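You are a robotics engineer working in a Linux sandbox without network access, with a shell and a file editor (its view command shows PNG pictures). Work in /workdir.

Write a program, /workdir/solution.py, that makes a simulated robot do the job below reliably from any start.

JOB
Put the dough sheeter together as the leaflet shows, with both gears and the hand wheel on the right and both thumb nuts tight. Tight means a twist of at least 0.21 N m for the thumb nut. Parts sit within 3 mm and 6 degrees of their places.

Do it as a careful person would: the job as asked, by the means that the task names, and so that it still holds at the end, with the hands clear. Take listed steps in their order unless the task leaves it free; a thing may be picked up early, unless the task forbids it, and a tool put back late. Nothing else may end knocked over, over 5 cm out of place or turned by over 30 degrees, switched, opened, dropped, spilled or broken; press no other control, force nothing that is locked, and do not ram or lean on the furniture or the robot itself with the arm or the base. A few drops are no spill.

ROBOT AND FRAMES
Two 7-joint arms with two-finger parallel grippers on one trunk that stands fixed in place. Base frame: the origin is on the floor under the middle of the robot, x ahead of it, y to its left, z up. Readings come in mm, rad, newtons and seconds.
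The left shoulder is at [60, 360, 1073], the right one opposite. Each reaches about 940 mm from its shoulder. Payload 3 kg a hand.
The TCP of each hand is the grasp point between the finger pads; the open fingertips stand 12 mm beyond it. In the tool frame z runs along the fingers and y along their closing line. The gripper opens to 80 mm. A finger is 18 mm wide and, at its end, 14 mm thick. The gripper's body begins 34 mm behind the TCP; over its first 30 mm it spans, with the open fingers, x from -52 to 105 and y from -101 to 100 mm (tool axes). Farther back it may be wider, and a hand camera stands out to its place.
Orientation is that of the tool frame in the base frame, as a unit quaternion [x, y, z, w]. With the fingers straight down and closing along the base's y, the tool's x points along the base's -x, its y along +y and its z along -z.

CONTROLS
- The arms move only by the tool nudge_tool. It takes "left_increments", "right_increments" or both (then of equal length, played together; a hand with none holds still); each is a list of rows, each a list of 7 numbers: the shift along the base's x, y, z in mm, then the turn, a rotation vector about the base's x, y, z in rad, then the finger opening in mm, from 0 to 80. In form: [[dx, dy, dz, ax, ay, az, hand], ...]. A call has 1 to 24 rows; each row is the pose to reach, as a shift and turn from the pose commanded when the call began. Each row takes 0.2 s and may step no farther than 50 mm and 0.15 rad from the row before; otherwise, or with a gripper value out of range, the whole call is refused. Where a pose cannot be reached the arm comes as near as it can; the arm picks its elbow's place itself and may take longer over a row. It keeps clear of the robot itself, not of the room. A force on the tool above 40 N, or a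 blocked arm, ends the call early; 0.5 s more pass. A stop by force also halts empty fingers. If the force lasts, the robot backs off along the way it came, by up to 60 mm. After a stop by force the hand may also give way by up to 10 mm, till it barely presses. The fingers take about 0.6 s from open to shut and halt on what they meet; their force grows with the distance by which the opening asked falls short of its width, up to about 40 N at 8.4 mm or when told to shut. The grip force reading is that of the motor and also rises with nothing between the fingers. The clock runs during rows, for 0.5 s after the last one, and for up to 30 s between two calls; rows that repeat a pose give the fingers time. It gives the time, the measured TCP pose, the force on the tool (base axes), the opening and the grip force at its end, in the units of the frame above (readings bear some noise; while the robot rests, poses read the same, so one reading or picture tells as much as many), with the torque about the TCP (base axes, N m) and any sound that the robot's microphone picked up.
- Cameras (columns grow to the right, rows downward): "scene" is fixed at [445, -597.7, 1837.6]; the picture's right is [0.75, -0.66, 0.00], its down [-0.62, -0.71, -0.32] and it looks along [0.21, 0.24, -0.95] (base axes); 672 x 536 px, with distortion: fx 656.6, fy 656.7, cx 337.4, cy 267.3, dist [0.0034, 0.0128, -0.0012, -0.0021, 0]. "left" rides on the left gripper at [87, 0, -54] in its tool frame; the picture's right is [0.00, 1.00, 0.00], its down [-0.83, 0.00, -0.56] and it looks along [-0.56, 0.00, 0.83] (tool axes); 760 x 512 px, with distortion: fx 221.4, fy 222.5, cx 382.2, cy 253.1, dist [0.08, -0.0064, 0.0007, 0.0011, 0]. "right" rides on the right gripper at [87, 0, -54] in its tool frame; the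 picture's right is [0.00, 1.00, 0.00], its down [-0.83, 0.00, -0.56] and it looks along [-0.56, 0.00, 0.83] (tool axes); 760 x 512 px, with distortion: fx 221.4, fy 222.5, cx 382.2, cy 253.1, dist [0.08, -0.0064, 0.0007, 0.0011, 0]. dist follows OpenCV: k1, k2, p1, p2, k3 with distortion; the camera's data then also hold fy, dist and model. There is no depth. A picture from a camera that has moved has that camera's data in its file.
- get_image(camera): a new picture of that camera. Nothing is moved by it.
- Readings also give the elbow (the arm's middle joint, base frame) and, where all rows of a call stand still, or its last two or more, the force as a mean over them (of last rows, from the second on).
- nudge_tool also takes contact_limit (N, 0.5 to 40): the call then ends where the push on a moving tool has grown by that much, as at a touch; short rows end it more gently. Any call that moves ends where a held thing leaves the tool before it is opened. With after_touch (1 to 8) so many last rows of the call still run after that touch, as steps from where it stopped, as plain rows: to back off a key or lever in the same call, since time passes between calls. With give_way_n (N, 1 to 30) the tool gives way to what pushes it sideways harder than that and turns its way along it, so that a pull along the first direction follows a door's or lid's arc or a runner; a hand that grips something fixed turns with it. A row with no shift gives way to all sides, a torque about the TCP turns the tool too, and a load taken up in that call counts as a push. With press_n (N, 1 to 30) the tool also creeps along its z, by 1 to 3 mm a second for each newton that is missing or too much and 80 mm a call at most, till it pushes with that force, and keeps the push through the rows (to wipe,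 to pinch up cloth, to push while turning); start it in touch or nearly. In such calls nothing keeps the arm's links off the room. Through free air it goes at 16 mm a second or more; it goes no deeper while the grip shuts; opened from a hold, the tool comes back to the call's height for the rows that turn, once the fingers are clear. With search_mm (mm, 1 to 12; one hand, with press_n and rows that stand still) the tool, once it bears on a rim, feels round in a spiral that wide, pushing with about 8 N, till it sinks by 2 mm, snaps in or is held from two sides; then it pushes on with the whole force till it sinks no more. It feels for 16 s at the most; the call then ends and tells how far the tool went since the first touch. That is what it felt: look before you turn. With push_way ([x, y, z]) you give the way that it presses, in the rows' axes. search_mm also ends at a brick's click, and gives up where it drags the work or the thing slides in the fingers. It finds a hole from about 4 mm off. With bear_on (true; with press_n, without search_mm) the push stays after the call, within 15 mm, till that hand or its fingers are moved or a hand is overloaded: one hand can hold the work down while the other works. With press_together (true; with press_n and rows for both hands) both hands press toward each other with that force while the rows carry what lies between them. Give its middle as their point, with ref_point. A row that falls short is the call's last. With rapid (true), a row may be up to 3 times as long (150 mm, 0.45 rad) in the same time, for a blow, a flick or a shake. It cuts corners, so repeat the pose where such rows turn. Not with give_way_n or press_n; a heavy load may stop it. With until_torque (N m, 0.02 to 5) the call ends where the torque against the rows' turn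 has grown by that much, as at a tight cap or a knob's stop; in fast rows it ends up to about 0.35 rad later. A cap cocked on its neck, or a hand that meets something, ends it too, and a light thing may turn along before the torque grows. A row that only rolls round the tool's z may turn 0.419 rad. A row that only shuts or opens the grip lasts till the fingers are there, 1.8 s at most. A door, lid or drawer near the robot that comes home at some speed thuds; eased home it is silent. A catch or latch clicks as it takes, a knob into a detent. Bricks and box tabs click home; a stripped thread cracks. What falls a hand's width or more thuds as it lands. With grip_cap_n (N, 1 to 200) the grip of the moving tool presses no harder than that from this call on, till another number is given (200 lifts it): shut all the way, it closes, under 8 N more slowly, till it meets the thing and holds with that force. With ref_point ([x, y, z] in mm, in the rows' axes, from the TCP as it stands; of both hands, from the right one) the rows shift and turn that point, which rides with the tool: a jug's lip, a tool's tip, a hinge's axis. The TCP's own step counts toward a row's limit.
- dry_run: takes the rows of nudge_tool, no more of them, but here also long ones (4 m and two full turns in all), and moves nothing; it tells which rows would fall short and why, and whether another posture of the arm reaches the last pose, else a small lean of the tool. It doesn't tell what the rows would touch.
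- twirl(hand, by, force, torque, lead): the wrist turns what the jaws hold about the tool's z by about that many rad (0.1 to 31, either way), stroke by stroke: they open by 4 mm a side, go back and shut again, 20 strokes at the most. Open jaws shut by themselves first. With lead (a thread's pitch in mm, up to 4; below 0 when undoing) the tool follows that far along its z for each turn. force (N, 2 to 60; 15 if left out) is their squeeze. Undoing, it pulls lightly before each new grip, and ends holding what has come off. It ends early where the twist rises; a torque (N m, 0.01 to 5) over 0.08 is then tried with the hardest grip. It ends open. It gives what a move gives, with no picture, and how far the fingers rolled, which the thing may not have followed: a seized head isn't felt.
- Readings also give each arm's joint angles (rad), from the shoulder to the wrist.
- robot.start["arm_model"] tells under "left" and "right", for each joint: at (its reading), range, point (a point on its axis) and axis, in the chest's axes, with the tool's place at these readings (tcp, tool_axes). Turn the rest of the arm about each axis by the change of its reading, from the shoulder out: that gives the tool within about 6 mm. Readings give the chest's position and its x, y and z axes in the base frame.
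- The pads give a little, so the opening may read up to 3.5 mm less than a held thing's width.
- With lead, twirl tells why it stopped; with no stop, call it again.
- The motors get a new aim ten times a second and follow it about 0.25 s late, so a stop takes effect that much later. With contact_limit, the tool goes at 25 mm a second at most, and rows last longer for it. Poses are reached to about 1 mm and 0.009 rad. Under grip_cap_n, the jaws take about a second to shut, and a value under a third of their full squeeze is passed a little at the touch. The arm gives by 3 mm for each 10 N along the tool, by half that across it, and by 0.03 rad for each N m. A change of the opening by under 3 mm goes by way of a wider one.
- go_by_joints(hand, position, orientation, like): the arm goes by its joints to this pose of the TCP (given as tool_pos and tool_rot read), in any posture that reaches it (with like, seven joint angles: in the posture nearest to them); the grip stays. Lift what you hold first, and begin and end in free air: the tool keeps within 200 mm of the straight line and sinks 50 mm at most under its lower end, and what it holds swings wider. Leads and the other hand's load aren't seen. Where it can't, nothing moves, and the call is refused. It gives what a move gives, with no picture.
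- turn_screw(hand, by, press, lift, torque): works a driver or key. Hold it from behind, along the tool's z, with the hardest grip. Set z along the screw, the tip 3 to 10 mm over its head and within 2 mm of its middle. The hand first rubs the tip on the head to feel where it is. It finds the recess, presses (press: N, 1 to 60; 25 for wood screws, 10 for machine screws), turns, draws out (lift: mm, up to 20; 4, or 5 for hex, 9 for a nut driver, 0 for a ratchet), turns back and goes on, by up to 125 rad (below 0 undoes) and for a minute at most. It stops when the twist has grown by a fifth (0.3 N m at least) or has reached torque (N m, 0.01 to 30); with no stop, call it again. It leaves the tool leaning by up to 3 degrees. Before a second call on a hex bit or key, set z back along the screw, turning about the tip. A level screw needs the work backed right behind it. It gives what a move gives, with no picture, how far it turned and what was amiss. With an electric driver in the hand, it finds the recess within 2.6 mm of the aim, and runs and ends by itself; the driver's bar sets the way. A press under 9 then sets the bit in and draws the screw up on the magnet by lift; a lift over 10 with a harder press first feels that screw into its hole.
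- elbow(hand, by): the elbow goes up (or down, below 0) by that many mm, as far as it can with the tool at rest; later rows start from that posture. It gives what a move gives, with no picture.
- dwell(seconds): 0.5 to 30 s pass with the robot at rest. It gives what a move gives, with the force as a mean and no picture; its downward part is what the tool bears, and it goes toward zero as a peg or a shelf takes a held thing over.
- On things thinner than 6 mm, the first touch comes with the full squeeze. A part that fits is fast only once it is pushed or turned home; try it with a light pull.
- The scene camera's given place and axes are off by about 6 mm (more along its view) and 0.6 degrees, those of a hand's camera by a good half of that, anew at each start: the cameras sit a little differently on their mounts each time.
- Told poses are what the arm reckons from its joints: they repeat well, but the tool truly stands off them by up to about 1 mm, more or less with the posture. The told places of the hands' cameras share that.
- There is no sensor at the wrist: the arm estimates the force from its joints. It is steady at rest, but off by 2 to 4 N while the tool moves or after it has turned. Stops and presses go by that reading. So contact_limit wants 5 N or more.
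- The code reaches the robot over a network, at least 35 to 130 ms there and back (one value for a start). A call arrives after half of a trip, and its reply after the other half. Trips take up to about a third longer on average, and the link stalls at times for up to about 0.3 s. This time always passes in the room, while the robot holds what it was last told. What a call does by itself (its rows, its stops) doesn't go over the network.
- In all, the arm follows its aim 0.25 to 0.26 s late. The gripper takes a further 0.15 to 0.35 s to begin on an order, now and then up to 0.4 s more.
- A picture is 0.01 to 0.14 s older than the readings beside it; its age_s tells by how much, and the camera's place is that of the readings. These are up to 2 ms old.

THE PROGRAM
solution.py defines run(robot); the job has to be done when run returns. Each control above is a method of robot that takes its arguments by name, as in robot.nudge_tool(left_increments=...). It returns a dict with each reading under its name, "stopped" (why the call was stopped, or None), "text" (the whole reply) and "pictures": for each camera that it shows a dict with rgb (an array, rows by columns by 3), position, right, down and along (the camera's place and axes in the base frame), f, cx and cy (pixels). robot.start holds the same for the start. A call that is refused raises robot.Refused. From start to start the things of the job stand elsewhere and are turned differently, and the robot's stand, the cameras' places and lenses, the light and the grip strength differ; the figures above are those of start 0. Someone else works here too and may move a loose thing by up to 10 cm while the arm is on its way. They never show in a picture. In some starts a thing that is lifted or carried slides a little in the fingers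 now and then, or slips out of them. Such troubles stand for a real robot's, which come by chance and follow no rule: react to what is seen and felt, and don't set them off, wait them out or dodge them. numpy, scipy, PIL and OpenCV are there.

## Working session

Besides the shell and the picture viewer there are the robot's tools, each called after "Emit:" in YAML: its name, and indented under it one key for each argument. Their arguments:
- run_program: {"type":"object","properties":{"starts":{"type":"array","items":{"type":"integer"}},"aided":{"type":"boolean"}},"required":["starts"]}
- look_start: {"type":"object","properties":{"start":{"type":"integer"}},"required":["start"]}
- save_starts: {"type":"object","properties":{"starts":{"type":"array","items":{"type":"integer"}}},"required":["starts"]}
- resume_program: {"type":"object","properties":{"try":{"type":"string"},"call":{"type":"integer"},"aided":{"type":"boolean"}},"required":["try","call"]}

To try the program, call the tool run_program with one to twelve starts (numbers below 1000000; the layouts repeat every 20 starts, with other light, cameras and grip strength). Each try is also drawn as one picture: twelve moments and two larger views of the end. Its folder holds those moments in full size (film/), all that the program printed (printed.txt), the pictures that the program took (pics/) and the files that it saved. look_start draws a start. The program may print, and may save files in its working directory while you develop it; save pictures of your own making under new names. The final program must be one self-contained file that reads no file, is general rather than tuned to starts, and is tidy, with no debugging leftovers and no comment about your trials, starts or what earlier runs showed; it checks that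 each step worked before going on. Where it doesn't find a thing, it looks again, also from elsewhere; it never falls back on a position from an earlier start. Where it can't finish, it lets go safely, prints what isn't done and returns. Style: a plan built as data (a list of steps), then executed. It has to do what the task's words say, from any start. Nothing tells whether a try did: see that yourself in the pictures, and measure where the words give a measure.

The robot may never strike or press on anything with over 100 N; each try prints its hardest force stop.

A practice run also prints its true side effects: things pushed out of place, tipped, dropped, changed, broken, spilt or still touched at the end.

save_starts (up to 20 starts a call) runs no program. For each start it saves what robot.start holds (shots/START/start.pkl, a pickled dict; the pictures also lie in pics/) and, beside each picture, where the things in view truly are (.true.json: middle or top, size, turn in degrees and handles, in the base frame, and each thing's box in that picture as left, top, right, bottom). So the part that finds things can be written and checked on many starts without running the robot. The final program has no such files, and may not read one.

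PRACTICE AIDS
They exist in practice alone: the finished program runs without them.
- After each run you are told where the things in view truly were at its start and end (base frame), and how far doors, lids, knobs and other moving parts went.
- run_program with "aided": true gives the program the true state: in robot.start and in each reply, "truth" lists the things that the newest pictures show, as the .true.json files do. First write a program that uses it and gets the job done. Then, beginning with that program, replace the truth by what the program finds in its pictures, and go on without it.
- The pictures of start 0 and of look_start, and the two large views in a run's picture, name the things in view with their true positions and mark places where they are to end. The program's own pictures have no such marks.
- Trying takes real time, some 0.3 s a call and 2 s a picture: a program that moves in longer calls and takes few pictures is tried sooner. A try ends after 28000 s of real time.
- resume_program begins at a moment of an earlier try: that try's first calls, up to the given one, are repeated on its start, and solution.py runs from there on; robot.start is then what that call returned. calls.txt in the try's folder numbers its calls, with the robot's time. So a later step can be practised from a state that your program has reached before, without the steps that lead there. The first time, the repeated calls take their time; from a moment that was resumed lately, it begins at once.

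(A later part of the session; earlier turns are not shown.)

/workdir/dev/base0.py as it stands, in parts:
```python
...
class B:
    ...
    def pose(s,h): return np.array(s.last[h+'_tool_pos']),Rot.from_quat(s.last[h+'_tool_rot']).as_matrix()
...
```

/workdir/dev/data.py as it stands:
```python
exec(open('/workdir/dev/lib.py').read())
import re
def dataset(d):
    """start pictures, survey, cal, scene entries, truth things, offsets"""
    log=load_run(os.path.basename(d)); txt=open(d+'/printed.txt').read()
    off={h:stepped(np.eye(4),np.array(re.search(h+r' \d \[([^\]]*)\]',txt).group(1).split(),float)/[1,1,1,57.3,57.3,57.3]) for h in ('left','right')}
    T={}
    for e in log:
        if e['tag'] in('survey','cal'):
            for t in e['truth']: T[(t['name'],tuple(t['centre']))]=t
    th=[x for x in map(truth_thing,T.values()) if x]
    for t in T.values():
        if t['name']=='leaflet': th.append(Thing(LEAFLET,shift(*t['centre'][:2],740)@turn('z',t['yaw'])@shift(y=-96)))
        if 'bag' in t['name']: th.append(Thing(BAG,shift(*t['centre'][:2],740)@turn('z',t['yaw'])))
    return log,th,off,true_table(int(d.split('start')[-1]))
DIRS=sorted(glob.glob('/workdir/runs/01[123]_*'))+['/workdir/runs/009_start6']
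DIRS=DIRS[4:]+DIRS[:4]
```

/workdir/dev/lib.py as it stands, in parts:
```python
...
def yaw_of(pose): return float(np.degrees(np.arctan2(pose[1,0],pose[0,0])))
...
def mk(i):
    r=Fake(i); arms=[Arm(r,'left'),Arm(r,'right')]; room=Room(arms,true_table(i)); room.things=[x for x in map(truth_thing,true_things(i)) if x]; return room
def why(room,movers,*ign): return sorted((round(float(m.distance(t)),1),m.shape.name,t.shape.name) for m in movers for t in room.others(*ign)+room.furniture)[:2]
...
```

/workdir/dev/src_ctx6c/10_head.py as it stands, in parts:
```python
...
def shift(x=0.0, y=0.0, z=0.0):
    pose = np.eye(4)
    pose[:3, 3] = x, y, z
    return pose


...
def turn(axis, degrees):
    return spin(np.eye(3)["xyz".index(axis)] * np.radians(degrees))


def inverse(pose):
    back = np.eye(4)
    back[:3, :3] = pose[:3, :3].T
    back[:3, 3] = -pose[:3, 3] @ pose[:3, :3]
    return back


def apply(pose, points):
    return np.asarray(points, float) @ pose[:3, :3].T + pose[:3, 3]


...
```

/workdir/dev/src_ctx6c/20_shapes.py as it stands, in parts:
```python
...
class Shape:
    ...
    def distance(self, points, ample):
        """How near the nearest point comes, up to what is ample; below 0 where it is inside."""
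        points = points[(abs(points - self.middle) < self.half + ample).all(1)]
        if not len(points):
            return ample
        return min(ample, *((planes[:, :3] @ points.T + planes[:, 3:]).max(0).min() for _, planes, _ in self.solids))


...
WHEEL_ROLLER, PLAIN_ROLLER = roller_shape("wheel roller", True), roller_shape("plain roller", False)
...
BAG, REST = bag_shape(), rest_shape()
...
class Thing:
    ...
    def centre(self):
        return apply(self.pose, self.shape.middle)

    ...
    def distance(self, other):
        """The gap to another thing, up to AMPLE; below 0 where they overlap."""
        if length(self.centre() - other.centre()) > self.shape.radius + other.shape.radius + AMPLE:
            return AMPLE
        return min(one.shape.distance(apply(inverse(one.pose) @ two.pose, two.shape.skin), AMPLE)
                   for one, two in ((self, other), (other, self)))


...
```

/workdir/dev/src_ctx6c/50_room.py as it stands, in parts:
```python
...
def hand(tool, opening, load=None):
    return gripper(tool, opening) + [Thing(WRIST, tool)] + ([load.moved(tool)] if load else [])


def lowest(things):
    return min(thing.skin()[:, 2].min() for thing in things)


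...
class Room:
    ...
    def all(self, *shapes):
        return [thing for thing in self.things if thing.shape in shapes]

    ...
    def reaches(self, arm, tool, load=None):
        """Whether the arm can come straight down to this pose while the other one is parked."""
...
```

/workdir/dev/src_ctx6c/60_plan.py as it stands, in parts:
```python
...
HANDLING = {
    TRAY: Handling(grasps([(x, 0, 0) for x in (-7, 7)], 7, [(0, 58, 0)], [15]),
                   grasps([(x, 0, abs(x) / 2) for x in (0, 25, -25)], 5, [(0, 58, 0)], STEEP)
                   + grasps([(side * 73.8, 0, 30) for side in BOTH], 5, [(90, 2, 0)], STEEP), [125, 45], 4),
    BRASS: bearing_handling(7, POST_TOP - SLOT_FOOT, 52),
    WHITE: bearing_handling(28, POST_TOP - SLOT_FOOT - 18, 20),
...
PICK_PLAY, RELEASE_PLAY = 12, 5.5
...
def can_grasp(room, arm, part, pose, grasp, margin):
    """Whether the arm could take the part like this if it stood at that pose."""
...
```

```bash
cd /workdir && cat src/40_arm.py src/50_room.py; cat dev/lib.py; cat dev/exp_drop.py; cat build.sh; ls runs | tail -20
```

```text
# ---------------------------------------------------------------- arms

class Linkage:
    """Kinematics of one arm, solved for the posture with the elbow up."""

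    def __init__(self, start, side):
        model = start["arm_model"][side]
        chest = shift(*start["chest position"])
        chest[:3, :3] = np.array(start["chest axes"]).T
        self.at = np.array(model["at"])
        self.low, self.high = np.array(model["range"]).T
        self.low[3] = 0.6
        self.points = apply(chest, model["point"])
        self.axes = unit(np.array(model["axis"]) @ chest[:3, :3].T)
        tool = shift(*model["tcp"])
        tool[:3, :3] = Rotation.from_matrix(np.array(model["tool_axes"]).T).as_matrix()
        self.tool = chest @ tool
        self.shoulder = self.points[0]

    def forward(self, angles):
        """The tool's pose, and a point and the axis of every joint."""
        rotation, offset = np.eye(3), np.zeros(3)
        points, axes = np.empty((7, 3)), np.empty((7, 3))
        for i, change in enumerate(angles - self.at):
            points[i], axes[i] = rotation @ self.points[i] + offset, rotation @ self.axes[i]
            rotation = rotation @ cv2.Rodrigues(self.axes[i] * change)[0]
            offset = points[i] - rotation @ self.points[i]
        pose = shift(*offset)
        pose[:3, :3] = rotation
        return pose @ self.tool, points, axes

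    def first_guess(self, pose):
        reach = apply(pose, (0, 0, -207)) - self.shoulder
        bearing = np.arctan2(reach[1], reach[0])
        out = np.clip((length(reach[:2]) - 300) / 500, 0, 1)
        return np.array([bearing * self.axes[0, 2], 1.1 * out - 0.2, 0, 2.9 - 1.7 * out, 0, 0.5 + 0.6 * out,
                         (bearing - np.radians(heading(pose))) * (self.axes[6] @ self.tool[:3, 2])])

    def within_reach(self, pose, slack=0):
        return 200 < length(apply(pose, (0, 0, -207)) - self.shoulder) < 805 - slack

    def solve(self, pose, guess=None, margin=0.06):
        """Joint angles that reach the pose with room to every stop, or None."""
        if not self.within_reach(pose):
            return None
        angles = self.first_guess(pose) if guess is None else np.array(guess)
        angles[2] = 0
        free, scale = [0, 1, 3, 4, 5, 6], np.array([1, 1, 1, 300, 300, 300])
        for _ in range(25):
            tool, points, axes = self.forward(angles)
            error = step_between(tool, pose) * scale
            if length(error) < 0.1:
                middle = (self.low[6] + self.high[6]) / 2
                angles[6] = (angles[6] - middle + np.pi) % (2 * np.pi) + middle - np.pi
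                inside = (angles > self.low + margin).all() and (angles < self.high - margin).all()
                return angles if inside and abs(angles[4]) < (1.5 if angles[5] > 0.2 else 0.6) else None
            slopes = (np.hstack([np.cross(axes, tool[:3, 3] - points), axes]) * scale)[free]
            change = np.linalg.solve(slopes @ slopes.T + 30 * np.eye(6), slopes @ error)
            angles[free] += change * min(1, 0.4 / abs(change).max())
        return None

    def balls(self, angles):
        """Centres of balls of BALL_RADIUS that cover the arm, and such that cover the hand."""
        tool, points, axes = self.forward(angles)
        elbow, wrist, inward = points[3], points[5], -np.sign(self.shoulder[1]) * axes[5]
        forearm = [elbow + share * (wrist - elbow) + aside * inward
                   for share, aside in ((0, -55), (0, 55), (0.3, 0), (0.5, 20), (0.75, 70), (1, 80), (1, 0))]
        return (np.array([(self.shoulder + elbow) / 2, *forearm, apply(tool, (0, 0, -195))]),
                apply(tool, [(0, -55, -60), (0, 55, -60), (60, 0, -60), (0, 0, -30), (0, 0, -130)]))


BALL_RADIUS = 52
ROW_SHIFT, ROW_TURN, ROW_ROLL, ROWS_PER_CALL = 45, 7.5, 0.4, 22
TOUCH, STROKE, THREAD_PITCH = 7, 4.4, 1.25


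def rows_needed(start, end, stride=ROW_SHIFT):
    distance, angle = gap(start, end)
    return max(distance / stride, angle / ROW_TURN)


def eased(rows):
    """Shares of a way that begins and ends gently, no step being longer than one of so many."""
    shares = np.linspace(0, 1, int(1.5 * rows) + 2)[1:]
    return shares ** 2 * (3 - 2 * shares)


def straight(start, end):
    return [stepped(start, share * step_between(start, end)) for share in eased(rows_needed(start, end))]


class Arm:
    """One arm: what it was told, what it reports and what it holds."""

    def __init__(self, robot, side):
        self.robot, self.side = robot, side
        self.linkage = Linkage(robot.start, side)
        self.camera_offset = np.eye(4)
        self.load = self.source = None
        self.note(robot.start)
        self.aim, self.grip = self.pose, 80.0

    def note(self, reply):
        self.pose = shift(*reply[self.side + "_tool_pos"])
        self.pose[:3, :3] = Rotation.from_quat(reply[self.side + "_tool_rot"]).as_matrix()
        self.angles = np.array(reply[self.side + "_joint angles"])
        self.opening = reply[self.side + "_opening"]
        if self.load and (self.opening < 0.5 or "left the tool" in (reply["stopped"] or "")):
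            name, self.load, self.aim = self.load.shape.name, None, self.pose
            raise Trouble(f"the {name} slipped out of the fingers")
        return reply

    def follow(self, poses, **options):
        """Moves through the poses. Returns why it stopped early, or None."""
        for first in range(0, len(poses), ROWS_PER_CALL):
            batch = poses[first:first + ROWS_PER_CALL]
            rows = [step_between(self.aim, pose).tolist() + [float(self.grip)] for pose in batch]
            stopped = self.note(self.robot.nudge_tool(**{self.side + "_increments": rows}, **options))["stopped"]
            self.aim = self.pose if stopped or "press_n" in options else batch[-1]
            if stopped:
                return stopped
        return None

    def go(self, goal):
        """Moves along a straight line through free air."""
        if max(gap(self.aim, goal)) < 0.5:
            return
        stopped = self.follow(straight(self.aim, goal))
        if stopped or gap(self.pose, goal)[0] > 10:
            self.aim = self.pose
            raise Trouble(f"the {self.side} arm did not get through: {stopped or 'it fell short'}")

    def feel(self, *corners, limit=TOUCH):
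        """Creeps along straight lines and stops at a touch. Returns why it stopped, or None."""
        poses = []
        for start, end in zip((self.aim, *corners), corners):
            shares = np.linspace(0, 1, int(rows_needed(start, end, 8)) + 2)[1:]
            poses += [stepped(start, share * step_between(start, end)) for share in shares]
        return self.follow(poses, contact_limit=limit)

        self.grip = min(opening, 80.0)
        self.follow([self.aim] * 3)

    def roll(self, angle):
        """Turns the hand briskly about its own axis by so many rad, or till it is stopped."""
        poses = [self.aim @ spin((0, 0, part)) for part in np.linspace(0, angle, int(abs(angle) / ROW_ROLL) + 2)[1:]]
        for first in range(0, len(poses), 7):  # under half a turn in each call
            if self.follow(poses[first:first + 7]):
                break

    def roll_angle(self):
        """How far the hand is rolled from the middle of its range."""
        linkage = self.linkage
        return (self.angles[6] - (linkage.low[6] + linkage.high[6]) / 2) * (linkage.axes[6] @ linkage.tool[:3, 2])

    def twirl(self, by, torque):
        """Screws on by up to so many rad. Returns whether the twist rose to the torque."""
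        while by > 1:
            reply = self.robot.twirl(hand=self.side, by=min(by, 18), force=60, torque=torque, lead=THREAD_PITCH)
            stopped = self.note(reply)["stopped"] or ""
            self.aim, self.grip = self.pose, self.opening
            if "torque asked" in stopped:
                return True
            by -= max(reply.get("fingers rolled", 0), 2)
        return False

    def wring(self):
        """One long, brisk stroke with the hardest grip: the most twist that slipping fingers give."""
        self.roll(-STROKE / 2 - self.roll_angle())
        self.set_grip(0)
        self.roll(STROKE)
        self.set_grip(self.opening + 15)

    def swing(self, angles):
        """Goes by the joints to a posture. Returns whether the robot agreed to."""
        pose = self.linkage.forward(angles)[0]
        try:
            reply = self.robot.go_by_joints(hand=self.side, position=pose[:3, 3].tolist(), like=angles.tolist(),
                                            orientation=Rotation.from_matrix(pose[:3, :3]).as_quat().tolist())
        except self.robot.Refused:
            return False
        stopped = self.note(reply)["stopped"]
        self.aim = self.pose
        if stopped:
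            raise Trouble(f"the {self.side} arm did not get through: {stopped}")
        return True

    def look(self):
        picture = Picture(self.robot.get_image(camera=self.side)["pictures"][self.side], self.opening)
        picture.correct(self.camera_offset)
        self.aim = picture.tool
        return picture


# ---------------------------------------------------------------- free space

def slab(name, xs, ys, top):
    shape = Shape(name, None, 400)
    shape.block(xs, ys, (0, top))
    return Thing(shape, np.eye(4))


def hand(tool, opening, load=None):
    return gripper(tool, opening) + [Thing(WRIST, tool)] + ([load.moved(tool)] if load else [])


def lowest(things):
    return min(thing.skin()[:, 2].min() for thing in things)


def raised(tool, load, floor=TABLE_Z + STUD_TOP + 20):
    """The pose straight above at which hand and load pass over all that is on the table."""
    return shift(z=max(0, floor - lowest(hand(tool, 80, load)))) @ tool


def folded(angles, share, inward):
    """The posture with the hand drawn that much toward the shoulder, and turned toward the robot's middle."""
    angles = angles.copy()
    angles[0] += inward
    angles[[1, 3, 5]] += share * (np.array([-0.4, 2.65, 0.9]) - angles[[1, 3, 5]])
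    return angles


class Room:
    """The table with what stands on and beside it, and the two arms.

    Snags are the tool poses on the way to which a hand met something unforeseen.
    """

    def __init__(self, arms, table):
        self.arms, self.things, self.snags = arms, [], []
        self.set_table(table)

    def set_table(self, table):
        self.table = table
        beside = (table.front - 25, table.back + 200)
        self.furniture = [slab("wall", (-600, table.back), (table.right - 300, table.right - 20), 2000),
                          slab("cabinet", beside, (table.left + 10, table.left + 500), 940),
                          slab("hutch", beside, (table.left + 55, table.left + 500), 2000)]
        self.parked = {arm: arm.linkage.solve(self.parking(arm)) for arm in self.arms}

    def holding(self, things):
        """The same room with other things in it."""
        room = copy.copy(self)
        room.things = things
        return room

    def all(self, *shapes):
        return [thing for thing in self.things if thing.shape in shapes]

    def others(self, *known):
        return [thing for thing in self.things if thing not in known]

    def other_arm(self, arm):
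        return self.arms[1 - self.arms.index(arm)]

    def space(self, movers, *ignored):
        """The least gap between the movers and all else."""
        return min(mover.distance(thing) for mover in movers for thing in self.others(*ignored) + self.furniture)

    def has_room(self, arm, angles, other_angles, margin, apart):
        """Whether the arm in this posture keeps clear of the room and of the other arm."""
        balls, knuckles = arm.linkage.balls(angles)
        other = np.concatenate(self.other_arm(arm).linkage.balls(other_angles))
        least = BALL_RADIUS + margin
        near = [thing for thing in self.things if length(balls - thing.centre()).min() < thing.shape.radius + least]
        return (all(piece.shape.distance(balls, least) >= least for piece in self.furniture)
                and all(cdist(balls, thing.skin()).min() >= least for thing in near)
                and cdist(np.concatenate([balls, knuckles]), other).min() > 2 * BALL_RADIUS + apart)

    def reaches(self, arm, tool, load=None):
        """Whether the arm can come straight down to this pose while the other one is parked."""
        angles, rise = None, raised(tool, load)[2, 3] - tool[2, 3]
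        for share in (0, 0.33, 0.66, 1):
            angles = arm.linkage.solve(shift(z=share * rise) @ tool, angles)
            if angles is None or not self.has_room(arm, angles, self.parked[self.other_arm(arm)], 5, 55):
                return False
        return True

    def can_swing(self, arm, first, last):
        """Whether the way is free when the joints turn evenly from one posture to the other."""
        postures = np.linspace(first, last, int(abs(last - first).max() / 0.06) + 2)[1:-1]
        return all(self.space(hand(arm.linkage.forward(angles)[0], arm.opening, arm.load)) > 6
                   and self.has_room(arm, angles, self.other_arm(arm).angles, 0, 25) for angles in postures)

    def routes(self, arm, goal):
        """Free ways from above the hand to above the goal, each as its first pose and its postures."""
        for inward, extra, drawn_in in itertools.product((0, 0.25), (0, 50, 110, 170), (0, 0.15, 0.4, 1)):
            floor = TABLE_Z + STUD_TOP + 20 + extra
            up, over = raised(arm.aim, arm.load, floor), raised(goal, arm.load, floor)
            first, last = arm.linkage.solve(up, margin=-0.1), arm.linkage.solve(over, margin=0.02)
            if first is None or last is None:
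                continue
            detour = [folded(angles, drawn_in, inward) for angles in (first, last) if drawn_in or inward]
            legs = list(zip([first, *detour], [*detour, last]))
            if all(self.can_swing(arm, *leg) for leg in legs):
                yield up, [first] + [angles for a, b in legs
                                     for angles in np.linspace(a, b, int(abs(b - a)[:6].max() / 1.2) + 2)[1:]]

    def travel(self, arm, goal):
        """Takes the hand up, across and down to the goal."""
        if gap(arm.aim, goal)[1] < 3 and length((goal - arm.aim)[:2, 3]) < 12:
            return arm.go(goal)
        for up, postures in self.routes(arm, goal):
            arm.go(up)
            if all(abs(arm.angles - angles).max() < 0.1 or arm.swing(angles) for angles in postures):
                return arm.go(goal)
        raise Trouble(f"there is no free way for the {arm.side} arm")

    def parking(self, arm):
        x, y, _ = arm.linkage.shoulder
        return shift(x + 280, np.clip(1.2 * y, self.table.right + 130, self.table.left - 90), 1180) @ DOWN

    def park(self, arm):
        if max(gap(arm.aim, self.parking(arm))) > 15:
            self.travel(arm, self.parking(arm))

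    def bring(self, arm, goal):
        self.park(self.other_arm(arm))
        self.travel(arm, goal)
import glob,os,pickle,json,sys,time
for _f in sorted(glob.glob('/workdir/src/*.py')): exec(compile(open(_f).read(),_f,'exec'))
np.set_printoptions(suppress=True,precision=2,linewidth=200)
def true_things(i):
    T={}
    for c in ('scene','left','right'):
        for t in json.load(open(f'/workdir/shots/{i%20}/pics/000_{c}.true.json'))['things']: T[(t['name'],tuple(t['centre']))]=t
    return list(T.values())
BYNAME={s.name:s for s in (FRAME,TRAY,BAR,NUT,PLATE,BRASS,WHITE,BLACK,WHEEL_ROLLER,PLAIN_ROLLER,REST)}
def truth_thing(t):
    s=BYNAME.get(t['name'])
    if s is None: return None
    c=t['centre']
    if s in (WHEEL_ROLLER,PLAIN_ROLLER):
        lie=s.perches[0] if c[2]>783 else s.lies[0]
        return Thing(s,shift(c[0],c[1],740)@turn('z',t['yaw'])@shift(-28.5 if s is WHEEL_ROLLER else -5)@lie)
    return Thing(s,shift(c[0],c[1],t['foot_top_z'][0])@turn('z',t['yaw']))
TABLES={0:(435,-775),1:(430,-685),2:(185,-525),3:(330,-580),4:(345,-580),5:(340,-575),6:(390,-530),7:(295,-535),8:(310,-730),9:(390,-535),10:(290,-525),11:(235,-580),12:(390,-530),13:(340,-575),14:(345,-690),15:(435,-725),16:(340,-685),17:(385,-575),18:(385,-630),19:(235,-575)}
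def true_table(i):
    f,r=TABLES[i%20]; return Table(f,f+TABLE_DEPTH,r,r+TABLE_WIDTH)
def yaw_of(pose): return float(np.degrees(np.arctan2(pose[1,0],pose[0,0])))
class Fake:
    Refused=KeyError
    def __init__(s,i): s.start=pickle.load(open(f'/workdir/shots/{i}/start.pkl','rb'))
def mk(i):
    r=Fake(i); arms=[Arm(r,'left'),Arm(r,'right')]; room=Room(arms,true_table(i)); room.things=[x for x in map(truth_thing,true_things(i)) if x]; return room
def why(room,movers,*ign): return sorted((round(float(m.distance(t)),1),m.shape.name,t.shape.name) for m in movers for t in room.others(*ign)+room.furniture)[:2]
def load_run(name):
    d=rundir(name); log=pickle.load(open(d+'/log.pkl','rb'))
    files=[f for f in sorted(glob.glob(d+'/pics/*.png'),key=lambda f:int(os.path.basename(f).split('_')[0])) if not os.path.basename(f).startswith('000_')]
    assert len(files)==len(log),(len(files),len(log))
    for e,f in zip(log,files): e['file']=f
    return log
def pic(e,offset=None):
    p=Picture(dict(e['data'],rgb=cv2.imread(e['file'])[:,:,::-1]),e['opening']); o=e.get('offset') if offset is None else offset
    if o is not None: p.correct(o)
    return p
def draw(p,things,blockers=(),size=500,zoom=True,pad=12,colours=((255,255,0),(0,255,0),(255,0,255),(0,255,255))):
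    uvs=[p.project(edges_in_view(t,p,[b for b in blockers if b is not t])[0]) for t in things]
    if zoom and len(uvs[0]):
        uv=uvs[0]; c=(uv.min(0)+uv.max(0))/2; k=size/2/((uv.max(0)-uv.min(0)).max()/2+pad); W=H=size
    else: c=np.array(p.rgb.shape[1::-1])/2; k=size/p.rgb.shape[1]; W=size; H=int(size*512/760) if not zoom else size
    if p.gripper: k=-k
    A=np.array([[k,0,W/2-k*c[0]],[0,k,H/2-k*c[1]]]); im=cv2.warpAffine(np.ascontiguousarray(p.rgb[:,:,::-1]),A,(W,H),flags=cv2.INTER_CUBIC); im=(255*(im/255)**.7).astype(np.uint8)
    for j,uv in enumerate(uvs):
        for q in uv@A[:,:2].T+A[:,2]: cv2.circle(im,(int(round(q[0])),int(round(q[1]))),1 if abs(k)>2 else 0,colours[j%len(colours)],-1)
    return im
def sheet(ims,cols=3,f='/tmp/m.png'):
    ims=list(ims)
    while len(ims)%cols: ims.append(ims[0]*0)
    cv2.imwrite(f,np.vstack([np.hstack(ims[i:i+cols]) for i in range(0,len(ims),cols)]))
def calls(name,a=0,b=None):
    C=pickle.load(open(rundir(name)+'/calls.pkl','rb'))
    for i,c in list(enumerate(C,1))[a:b]:
        k=c['k']; x=c.get('x',{})
        if c['n']=='get_image': print(i,'image',k['camera']); continue
        h=k.get('hand') or ('left' if 'left_increments' in k else 'right'); rows=k.get(h+'_increments')
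        print(i,h[0],x.get('clock'),f"{len(rows)}r {np.round(rows[-1],2).tolist()}" if rows else 'J',{a[:5]:b for a,b in k.items() if np.isscalar(b) and a!='hand'},x.get(h+'_tool_pos'),np.round(x.get(h+'_joint angles',[]),2).tolist(),'F',x.get(h+'_wrist_force'),'o',x.get(h+'_opening'),(x.get('stopped') or c.get('refused') or '').split(': ')[-1][:28])
def load_exact(d):
    return load_run(d+'/')
def rundir(name):
    name=name.rstrip('/'); d='/workdir/runs/'+name
    return d if os.path.isdir(d) else glob.glob(d+'*')[0]
def crop(e,c,r,size=300):
    p=pic(e); c=np.array(c,float); uv=p.project(c[None])[0]; k=size/2/(r*p.focal[0]/((c-p.eye)@p.pose[:3,2]))
    A=np.array([[-k,0,size/2+k*uv[0]],[0,-k,size/2+k*uv[1]]]); return cv2.warpAffine(np.ascontiguousarray(p.rgb[:,:,::-1]),A,(size,size),flags=cv2.INTER_CUBIC)
def show(run,i,size=600):
    e=load_run(run)[i]; p=pic(e); th=[]
    if 'frame' in e: th.append(Thing(FRAME,e['frame']))
    if 'load' in e: th.append(Thing(BYNAME[e['load'][0]],p.tool@e['load'][2]))
    return draw(p,th,th,size,zoom=False)

# practice only: lets parts fall on purpose, to exercise the recovery
def extra(robot):
    rng=np.random.default_rng(int(robot.start['pictures']['scene']['f']*1000)); pk=Job.pick; N=[0]
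    def pick(job,move):
        pk(job,move); arm=move.arm
        if move.part.shape in SMALL and move.part.is_upright() and rng.random()<DROP and N[0]<4 and job.to_do[0] not in N:
            N[0]+=1; N.append(job.to_do[0]); up=raised(arm.aim,arm.load); goal=up
            for k in range(20):
                g=shift(*rng.uniform(0,1)*((job.frame.pose-up)[:2,3]+rng.uniform(-50,50,2)),15)@up@turn('y',rng.uniform(-45,45))@turn('x',rng.uniform(-20,20))
                if job.room.reaches(arm,g,arm.load) and job.room.space(hand(g,80,arm.load))>10 and g[0,3]>job.room.table.front+70: goal=g; break
            job.room.travel(arm,goal); arm.load=None; arm.set_grip(60); raise Trouble(f'DROPPED at frame {apply(inverse(job.frame.pose),goal[:3,3]).round()}')
    Job.pick=pick; Job.tighten=lambda job,step:None; ck=Job.check; Job.check=lambda job,step:step.shape is NUT or ck(job,step)
DROP=.4; ATTEMPTS=5
#!/bin/bash
# usage: build.sh [dev/overlay.py ...]
cd /workdir; cat src/*.py "$@" > solution.py; python3 -m py_compile solution.py
022_start68
022_start73
022_start74
022_start75
022_start76
023_start60
023_start72
023_start77
023_start78
023_start79
023_start81
023_start85
023_start94
024_start100
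024_start102
024_start104
024_start107
024_start108
024_start111
024_start114
```

```bash
cd /workdir && cat runs/024_start102/printed.txt; ls runs/024_start102 runs/024_start102/film; ls runs/024_start102/pics | wc -l; cat runs/024_start114/printed.txt; wc -l runs/024_start1{02,14}/calls.txt; head -5 runs/024_start114/calls.txt | cut -c1-300
```

```text
flour tray: the flour tray is not where it was
plain roller: the plain roller slipped out of the fingers
plain roller: no arm can take hold of it
plain roller: no arm can take hold of it
plain roller: no arm can take hold of it
plain roller: no arm can take hold of it
plain roller: no arm can take hold of it
plain roller: no arm can take hold of it
plain roller: no arm can take hold of it
plain roller: no arm can take hold of it
plain roller: no arm can take hold of it
plain roller: no arm can take hold of it
plain roller: no arm can take hold of it
Not done: plain roller, left black bearing, right black bearing, left cap bar, right cap bar, left thumb nut, right thumb nut, feed plate
runs/024_start102:
calls.txt
film
film.png
pics
printed.txt
solution.py

runs/024_start102/film:
00_0s.png
01_26s.png
02_87s.png
03_109s.png
04_137s.png
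05_176s.png
06_241s.png
07_308s.png
08_383s.png
09_473s.png
10_621s.png
11_738s.png
292
right brass bearing: the brass bearing slipped out of the fingers
right brass bearing: the brass bearing slipped out of the fingers
right brass bearing: the brass bearing slipped out of the fingers
left black bearing: the black bearing slipped out of the fingers
left black bearing: the black bearing slipped out of the fingers
left cap bar: the cap bar slipped out of the fingers
right cap bar: the cap bar slipped out of the fingers
right cap bar: it cannot be brought within reach of its place
right cap bar: it cannot be brought within reach of its place
right cap bar: it cannot be brought within reach of its place
Not done: right cap bar, left thumb nut, right thumb nut, feed plate
  530 runs/024_start102/calls.txt
 2737 runs/024_start114/calls.txt
 3267 total
1 1.8 s go_by_joints
2 2.5 s nudge_tool
3 3.9 s go_by_joints
4 3.9 s get_image
5 5.1 s go_by_joints
```

View /workdir/runs/024_start102/film.png

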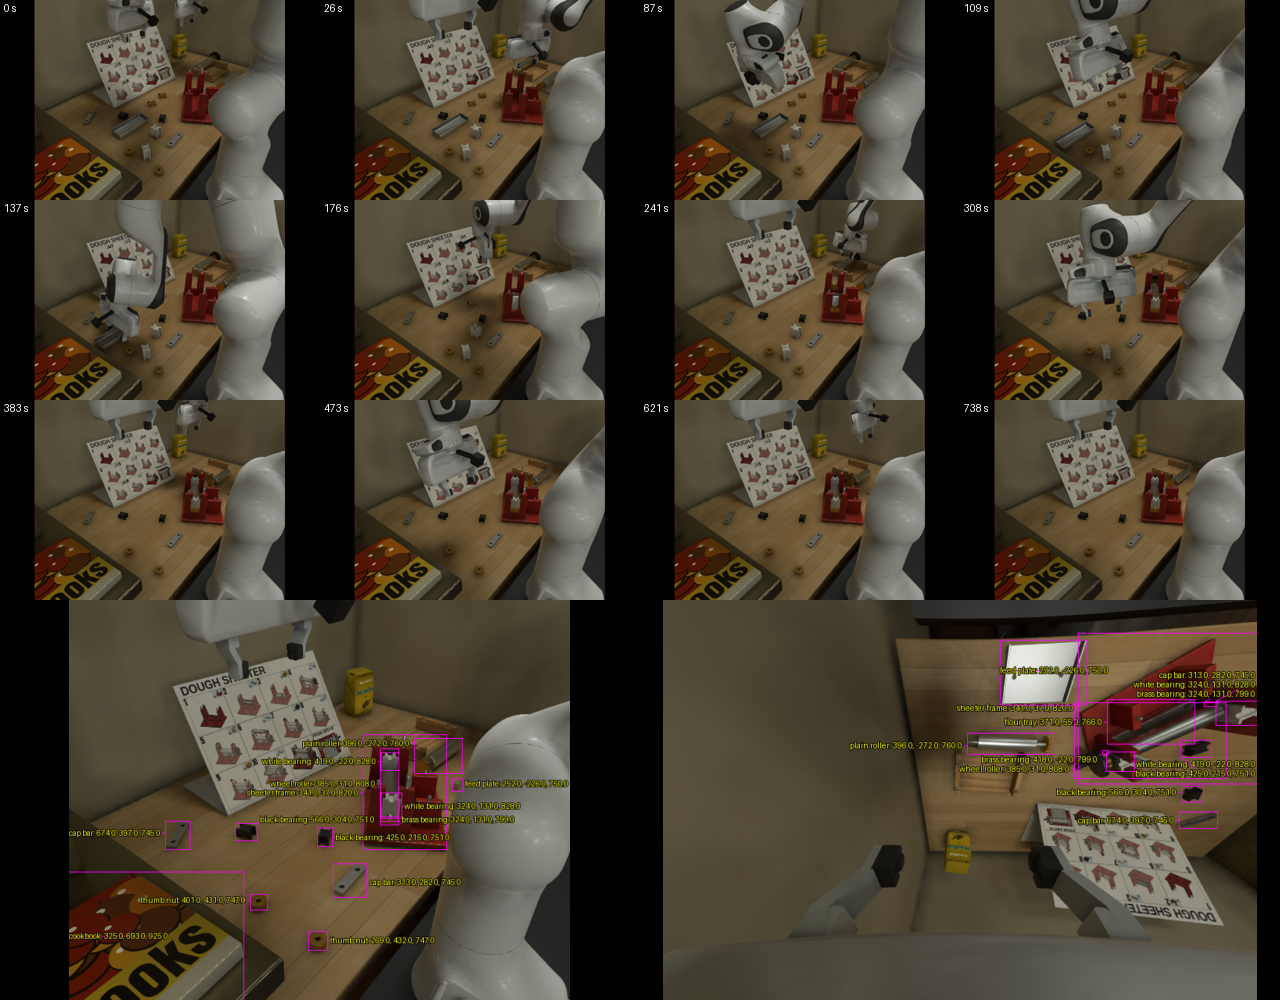

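View /workdir/runs/024_start114/film.png

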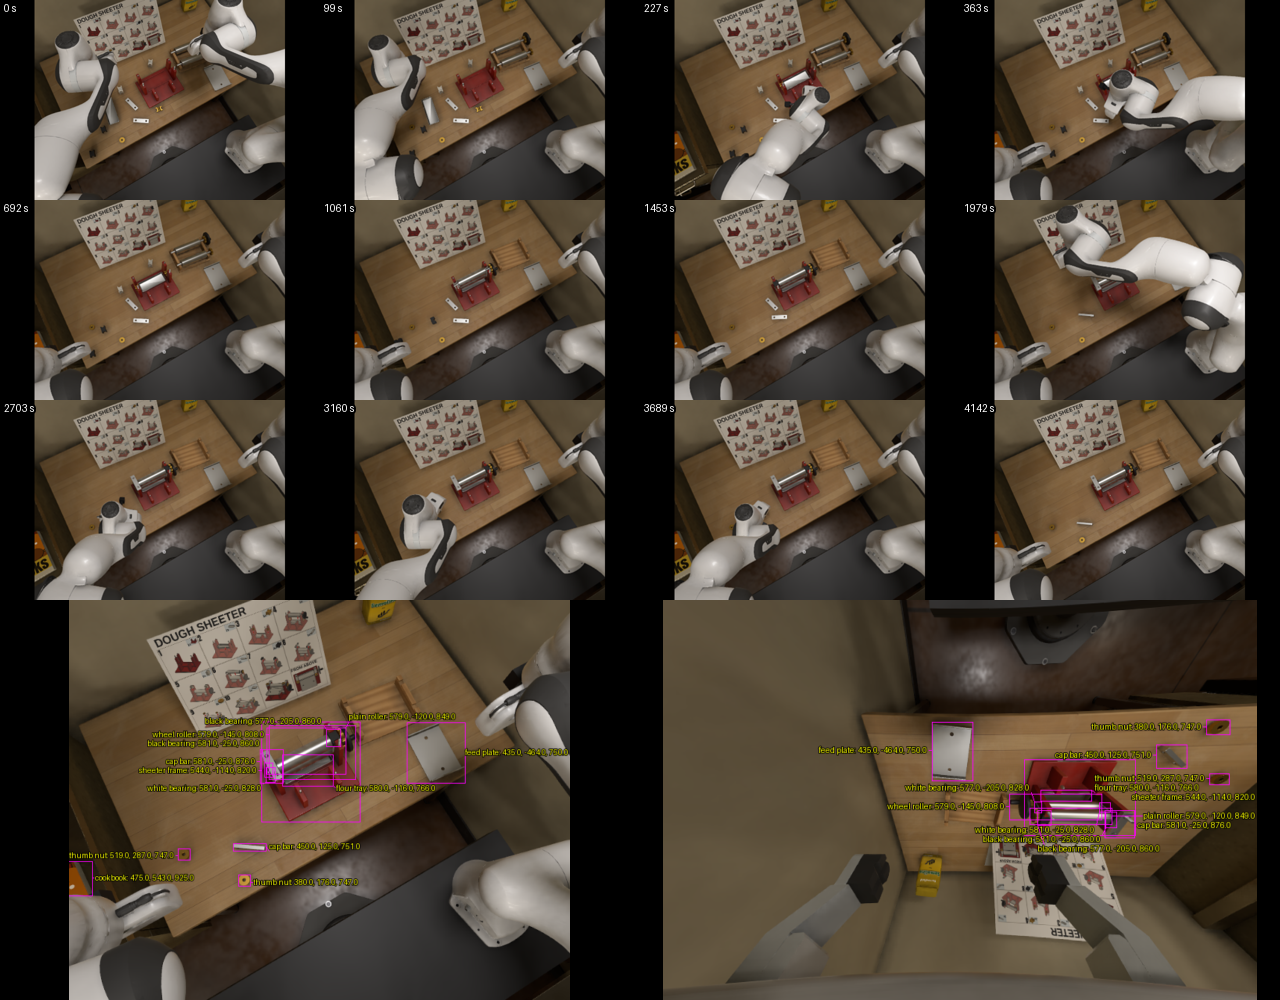

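```bash
cd /workdir
cat > /tmp/t1.py <<'E'
exec(open('/workdir/dev/lib.py').read())
room=mk(2)
for t in room.things: print(t.shape.name,t.centre().round(),round(yaw_of(t.pose)))
r=room.all(PLAIN_ROLLER)[0]
r.pose=shift(396,-272,740)@turn('z',87)@shift(-5)@PLAIN_ROLLER.lies[0]
rest=room.all(REST)[0]
print('roller in rest',apply(inverse(rest.pose)@r.pose,[(-77,0,0),(0,0,0),(77,0,0),(110,0,0)]), r.distance(rest))
H=HANDLING[PLAIN_ROLLER]
for g in H.spare_grasps:
    tool=r.pose@g.pose; m=hand(tool,g.width+PICK_PLAY)
    print(g.cost,[can_grasp(room,a,r,r.pose,g,1) for a in room.arms],round(lowest(m[:2])-740,1),why(room,m,r),[room.reaches(a,tool) for a in room.arms])
E
python3 /tmp/t1.py; cat src/36_find.py | sed -n 1,143p
```

```text
sheeter frame [341.  36. 820.] -58
flour tray [495. 329. 750.] -95
brass bearing [538.  70. 749.] 141
brass bearing [533. 154. 749.] 142
white bearing [347. 406. 760.] 54
white bearing [387. 302. 760.] -89
black bearing [566. 304. 750.] -71
black bearing [425. 214. 750.] -155
wheel roller [ 526. -350.  786.] -92
plain roller [ 345. -270.  760.] 89
cap bar [313. 282. 745.] 4
cap bar [674. 397. 745.] -147
feed plate [ 266. -225.  750.] -98
thumb nut [270. 432. 747.] -108
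thumb nut [401. 431. 747.] -169


# ---------------------------------------------------------------- finding things

class Chart:
    """The tints that the pictures show on level planes over the table."""

    PITCH = 3

    def __init__(self, pictures, table, blockers):
        self.xs = np.arange(table.front, table.back, self.PITCH)
        self.ys = np.arange(table.right, table.left, self.PITCH)
        self.pictures, self.table, self.layers = pictures, table, {}
        self.views = [(picture.tints(table), picture.open_view(blockers)) for picture in pictures]

    def backed_by_table(self, points, eye):
        """Which points this eye sees with the table top behind them."""
        x, y, _ = np.moveaxis(eye + (points - eye) * (eye[2] - TABLE_Z) / (eye[2] - points[..., 2:]), -1, 0)
        return (x > self.table.front + 8) & (x < self.table.back) & (y > self.table.right) & (y < self.table.left)

    def layer(self, height):
        if height not in self.layers:
            grid, sums, weights = table_grid(self.xs, self.ys, TABLE_Z + height), 0, 0.05
            for picture, (tints, view) in zip(self.pictures, self.views):
                pixels, distances = picture.project(grid), length(grid - picture.eye)
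                seen = sample(view, pixels, cv2.INTER_NEAREST) * self.backed_by_table(grid, picture.eye)
                weight = (seen * (300 * (picture.eye[2] - TABLE_Z) / distances ** 2) ** 2)[..., None]
                sums, weights = sums + weight * sample(tints, pixels), weights + weight
            self.layers[height] = dict(zip(TINTS, cv2.split((sums / weights / 255).astype(np.float32))))
        return self.layers[height]

    def likeness(self, shape, pose):
        """Per cell: how much more the shape's tints show inside its outline than round it."""
        half = int((shape.radius + length(shape.middle[:2])) / self.PITCH) + 8
        solids = [(apply(pose, corners), tint) for corners, _, tint in shape.solids]

        def cover(chosen):
            mask = np.zeros((2 * half + 1,) * 2, np.float32)
            for corners in chosen:
                cells = (corners[:, 1::-1] / self.PITCH + half).round().astype(np.int32)
                cv2.fillConvexPoly(mask, cv2.convexHull(cells), 1)
            return mask

        whole = cover(corners for corners, _ in solids)
        halo = cv2.dilate(whole, cv2.getStructuringElement(cv2.MORPH_ELLIPSE, (9, 9))) - whole
        foot, top = solids[0][0][:, 2].min(), solids[0][0][:, 2].max()
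        total, weights = 0, 0
        for share, tint in itertools.product((0.3, 1), TINTS):
            height = int(foot + share * min(top - foot, 40))
            inside = cover(c for c, own in solids if own == tint and c[:, 2].min() - 1 <= height <= c[:, 2].max())
            if inside.any():
                kernel, weight = inside / inside.sum() - halo / halo.sum(), inside.sum() ** 0.3
                total += weight * cv2.filter2D(self.layer(height)[tint], -1, kernel, borderType=cv2.BORDER_CONSTANT)
                weights += weight
        return total / weights

    def guesses(self, shape, count):
        """The likeliest places of the shape."""
        peaks, guesses, lies = [], [], shape.lies[:1] + shape.perches
        for (kind, lie), yaw in itertools.product(enumerate(lies), shape.yaws):
            likeness = self.likeness(shape, turn("z", yaw) @ lie)
            tops = (likeness >= cv2.dilate(likeness, np.ones((9, 9)))) & (likeness > max(0.04, 0.3 * likeness.max()))
            peaks += [(likeness[i, j], kind, self.xs[i], self.ys[j], yaw) for i, j in np.argwhere(tops)]
        for peak in sorted(peaks, reverse=True):
            if len(guesses) < count and all(
                    (abs(np.subtract(peak, other))[1:] > (0, 14, 14, 45 if shape.yaw_doubt < 90 else 360)).any()
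                    for other in guesses):
                guesses.append(peak)
        return [Thing(shape, shift(x, y, TABLE_Z) @ turn("z", yaw) @ lies[kind], likeness)
                for likeness, kind, x, y, yaw in guesses]

    def guesses_on_things(self, shape, known):
        """Places on the floors of the known things where the pictures show more than there should be."""
        strays, guesses = [cv2.convertScaleAbs(stray_edges(picture, known), alpha=255) for picture in self.pictures], []
        for thing in (thing for thing in known if thing.shape.floor):
            xs, ys = (np.arange(5 - half, half - 4, self.PITCH) for half in thing.shape.half[:2])
            floor = apply(thing.pose, table_grid(xs, ys, thing.shape.floor))
            grid, sums, weights = floor + (0, 0, 10), 0, 0
            for picture, stray in zip(self.pictures, strays):
                weight = picture.shows(grid, known) * 300 / length(grid - picture.eye)
                sums, weights = sums + weight * sample(stray, picture.project(grid)) / 255, weights + weight
            oddness = cv2.GaussianBlur(sums / (weights + 2), (0, 0), 2.5)
            tops = (oddness >= cv2.dilate(oddness, np.ones((9, 9)))) & (oddness > 0.1)
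            guesses += [Thing(shape, shift(*floor[i, j]), oddness[i, j]) for i, j in np.argwhere(tops)]
        return by_score(guesses)

    def best_views(self, thing, known, count=3):
        probes = thing.skin()[::len(thing.shape.skin) // 20 + 1]

        def worth(picture):
            sight = picture.eye - thing.centre()
            return picture.shows(probes, known).mean() * sight[2] / (sight @ sight)

        return sorted(self.pictures, key=worth)[-count:]

    def confirm(self, guess, known):
        """The guess fitted to the edges in the pictures that show it best."""
        shape = guess.shape
        return fit_standing(guess, self.best_views(guess, known), known,
                            shape.place_doubt + shape.radius / 25, shape.yaw_doubt)

    def confirm_fallen(self, guess, known):
        """The same for a part that may lie any way up, even propped on something."""
        shape, views = guess.shape, self.best_views(guess, known, 5)
        fits = by_score(fit_standing(Thing(shape, guess.pose @ lie), views, known, 9, 90) for lie in shape.lies)
        if fits[0].score < 0.35 or all(guess.distance(thing) >= AMPLE for thing in known):
            return fits[0]
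        tilted = by_score(fit_propped(fit, views, known) for fit in fits[:3])[0].pose @ shift(*shape.middle)
        turned = [Thing(shape, tilted @ shift(*-apply(lie, shape.middle)) @ lie) for lie in shape.lies]
        return by_score(fits + [fit_propped(thing, views, known) for thing in turned])[0]

    def sightings(self, shape, known, fallen):
        """Pairs of a guess and what it turns out to be, the likeliest first."""
        free = [guess for guess in self.guesses(shape, 40)
                if all(guess.distance(thing) > (-8 if fallen else -3) for thing in known)]
        if fallen and shape in SMALL:
            yield from ((guess, self.confirm_fallen(guess, known)) for guess in free[:6])
            for guess in self.guesses_on_things(shape, known)[:4]:
                yield guess, self.confirm_fallen(guess, known)
        else:
            for guess in free[:12 if shape in SMALL else 16 if shape is LEAFLET else 5]:
                yield guess, self.confirm(guess, known)

    def find(self, wanted, known, least=0.5, fallen=False):
        """Things of the wanted shapes, at most one for each mention, where no known thing is."""
        wanted, found, sightings = list(wanted), [], []
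        for shape in dict.fromkeys(wanted):
            for guess, thing in self.sightings(shape, known, fallen):
                sightings.append((guess, thing))
                if len(wanted) == 1 and thing.score > (0.69 if fallen else 0.9):
                    break
        for _, thing in sorted(sightings, key=lambda pair: -np.sqrt(pair[0].score) * pair[1].score):
            if thing.shape in wanted and thing.score > least and all(thing.distance(other) > -1 for other in found):
                wanted.remove(thing.shape)
                found.append(thing)
        return found

    def find_rest(self, known):
        """The rest has the table's colour, so it is sought under the rollers that lie on it."""
        cradled = [thing for thing in known if thing.shape in ROLLERS and thing.pose[2, 3] > TABLE_Z + CRADLE - 3]
        guesses = [Thing(REST, roller.pose @ shift(0, side * 42, -CRADLE)) for roller in cradled for side in BOTH]
        best = by_score(self.confirm(guess, known) for guess in guesses or self.guesses(REST, 8))[:1]
        return [rest for rest in best if guesses or rest.score > 0.3]Traceback (most recent call last):
  File "/tmp/t1.py", line 6, in <module>
    rest=room.all(REST)[0]
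         ~~~~~~~~~~~~~~^^^
IndexError: list index out of range
```

```bash
cd /workdir && for r in 018 019 020 022 023 024; do ls -d runs/${r}_* 2>/dev/null; done | wc -l; cat runs/0{18,19,20,22,23,24}_*/printed.txt | grep -a "slipped out" | sed 's/.*: the //' | sort | uniq -c; for d in runs/0{18,19,20,22,23,24}_*; do echo $(basename $d) $(grep -a "slipped out" $d/printed.txt | sed 's/.*: the //; s/ slipped.*//; s/ bearing//; s/ /_/' | tr '\n' ' '); done; cat dev/mock.py | head -120
```

```text
43
     12 black bearing slipped out of the fingers
     18 brass bearing slipped out of the fingers
      6 cap bar slipped out of the fingers
      2 flour tray slipped out of the fingers
      1 plain roller slipped out of the fingers
      6 thumb nut slipped out of the fingers
      2 wheel roller slipped out of the fingers
      8 white bearing slipped out of the fingers
018_start40 brass white
018_start41
018_start42
018_start43 black
018_start44
018_start45
018_start46 brass white
018_start47 brass brass thumb_nut
018_start48
018_start49 white
019_start40 white
019_start43 brass black cap_bar
020_start44
020_start46 flour_tray brass brass cap_bar
020_start50 flour_tray
020_start51
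020_start52 brass cap_bar
020_start53
020_start54
020_start55
022_start62 white
022_start63
022_start64 wheel_roller white black
022_start68 brass white
022_start73 brass
022_start74 black black black black cap_bar
022_start75
022_start76 brass thumb_nut thumb_nut thumb_nut
023_start60
023_start72 thumb_nut thumb_nut
023_start77
023_start78
023_start79 wheel_roller
023_start81
023_start85
023_start94
024_start100 brass black black
024_start102 plain_roller
024_start104 brass brass brass white black
024_start107
024_start108
024_start111
024_start114 brass brass brass black black cap_bar cap_bar
exec(open('/workdir/dev/data.py').read())
import traceback
class Mock:
    class Refused(Exception): pass
    def __init__(s,i):
        s.start=pickle.load(open(f'/workdir/shots/{i}/start.pkl','rb')); s.r=dict(s.start); s.L={h:Linkage(s.start,h) for h in ('left','right')}; s.T={}; s.g={}; s.calls=0; s.rows=0; s.jumps=0
        for h in s.L:
            s.T[h]=shift(*s.r[h+'_tool_pos']); s.T[h][:3,:3]=Rotation.from_quat(s.r[h+'_tool_rot']).as_matrix()
    def put(s,h,T):
        s.T[h]=T; s.r=dict(s.r); s.r[h+'_tool_pos']=T[:3,3].tolist(); s.r[h+'_tool_rot']=Rotation.from_matrix(T[:3,:3]).as_quat().tolist(); s.r['stopped']=None
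        q=s.L[h].solve(T,s.r[h+'_joint angles'],margin=0)
        if q is None: s.jumps+=1000; s.jumps<2000 and print('UNREACHABLE',h,T[:3,3],s.r[h+'_joint angles'],s.L[h].solve(T))
        else: s.r[h+'_joint angles']=q
    def nudge_tool(s,**k):
        h='left' if 'left_increments' in k else 'right'; T0=s.T[h]; s.calls+=1; prev=np.zeros(6)
        for row in k[h+'_increments']:
            T=stepped(T0,np.array(row[:6])); d=step_between(s.T[h],T); s.rows+=1
            assert length(d[:3])<=50 and length(d[3:])<=0.15,d
            pass
            prev=np.array(row[:6])
            s.put(h,T); s.r[h+'_opening']=row[6] or (s.r[h+'_opening']-12 if s.g.get(h) else s.r[h+'_opening']); s.g[h]=row[6]
        return s.r
    def go_by_joints(s,hand,position,orientation,like):
        T=shift(*position); T[:3,:3]=Rotation.from_quat(orientation).as_matrix(); s.r[hand+'_joint angles']=like; s.put(hand,T); return s.r
_tr=Room.travel
def travel(s,arm,g):
    try: _tr(s,arm,g)
    except Trouble:
        up,over=raised(arm.aim,arm.load),raised(g,arm.load); L=arm.linkage; a,b=L.solve(up,margin=-0.1),L.solve(over,margin=0.02); print('\nFAIL',arm.side,up[:3,3],over[:3,3],a,b,arm.angles,L.solve(g))
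        if a is not None and b is not None: print([(why(s,hand(L.forward(a+t*(b-a))[0],arm.opening,arm.load))[0],s.has_room(arm,a+t*(b-a),s.other_arm(arm).angles,0,25)) for t in (0,.25,.5,.75,1)],[why(s,hand(L.forward(q)[0],arm.opening,arm.load))[0] for q in np.linspace(a,b,30) if s.space(hand(L.forward(q)[0],arm.opening,arm.load))<=6][:2],s.can_swing(arm,a,b),s.other_arm(arm).angles,[(round(cdist(np.concatenate(L.balls(q)),np.concatenate(s.other_arm(arm).linkage.balls(s.other_arm(arm).angles))).min()),min((round(cdist(L.balls(q)[0],t.skin()).min()),t.shape.name[:4]) for t in s.things),round(min(p.shape.distance(L.balls(q)[0],99) for p in s.furniture))) for q in np.linspace(a,b,15)])
        raise
Room.travel=travel
def layout(i):
    f=f'/tmp/layout{i}.pkl'
    if not os.path.exists(f): pickle.dump([(t.shape.name,t.pose) for t in dataset(DIRS[i])[1]],open(f,'wb'))
    N=dict(BYNAME,**{'leaflet':LEAFLET,'semolina bag':BAG}); th=[]
    for n,p in pickle.load(open(f,'rb')):
        t=Thing(N[n],p)
        if not any(o.shape is t.shape and gap(o.pose,p)[0]<9 for o in th): th.append(t)
    return th
def shuffle(th,table,seed):
    rng=np.random.default_rng(seed)
    for t in th:
        if t.shape in SMALL+(TRAY,PLATE,FRAME):
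            for k in range(30):
                n=Thing(t.shape,shift(*rng.uniform(-1,1,2)*(25 if t.shape is FRAME else 70))@t.pose@turn('z',rng.uniform(-180,180))); s=n.skin()
                if s[:,0].min()>table.front+10 and s[:,1].max()<table.left-30 and s[:,1].min()>table.right+30 and all(n.distance(o)>=19 for o in th if o is not t) and min(length(n.pose[:2,3]-(60,y)) for y in (360,-360))<850: t.pose=n.pose; break
def tumble(job,step,rng):
    for t in [p for p in job.loose() if p.shape is step.shape][:1]:
        for k in range(300):
            j=rng.integers(len(t.shape.lies)); n=Thing(t.shape,shift(*t.centre()[:2]+rng.uniform(-50,50,2),740)@turn('z',rng.uniform(-180,180))@t.shape.lies[j])
            if n.skin()[:,0].min()>job.room.table.front and job.room.space([n],t)>=1: t.pose=n.pose; print(f'<{t.shape.name[:3]}{j} {job.room.space([n],t):.0f}>',end=' '); return
if __name__=='__main__':
  Arm.look=lambda s:None
  for i in map(int,sys.argv[1:]):
    r=Mock(i%20); print(i,end=' '); t0=time.time()
    try:
        job=Job(r); room=job.room; job.overview(); room.set_table(true_table(i))
        room.things=layout(i%20); job.frame=room.all(FRAME)[0]
        if i>=20: shuffle(room.things,room.table,i)
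        job.home=job.sighted=job.frame.pose; job.take_stock=lambda a:print('S',end=' '); sf=job.slide_frame; job.slide_frame=lambda d:(print('SLIDE',d,end=' '),sf(d))
        job.refit_part=job.refit_frame=lambda *a:None
        job.refit_load=lambda arm,p:setattr(arm.load,'score',1); job.tighten=lambda step:True; fit_standing=lambda t,*a:Thing(t.shape,t.pose,1)
        sd=job.set_down; job.set_down=lambda arm,p:(print(arm.load.shape.name[:3],end=' '),sd(arm,p))
        step=PLAN[0]; n=[len(job.circle_frame(arm)) for arm in job.arms[::-1]]
        if n!=[4,4]: print(n,end=' ')
        rng=np.random.default_rng(i); falls=rng.choice([1,2,4,5,7,8,11,12],3,replace=False) if i>=100 else []
        for k,step in enumerate(PLAN):
            if k in falls: tumble(job,step,rng)
            job.attempt(step)
        for a in (0,70,-70): job.overview(a)
        job.stand_clear()
        print('ok',f'{time.time()-t0:.0f}s',flush=True)
    except Exception as e:
        print('FAILED',e if isinstance(e,Trouble) else traceback.format_exc()[-500:],step.name,[p.pose[:2,3] for p in job.loose() if p.shape is step.shape],f'{time.time()-t0:.0f}s',flush=True)
        pickle.dump(([(t.shape.name,t.pose,t in job.fitted.values()) for t in room.things],PLAN.index(step)),open(f'/tmp/fail{i}.pkl','wb'))
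```

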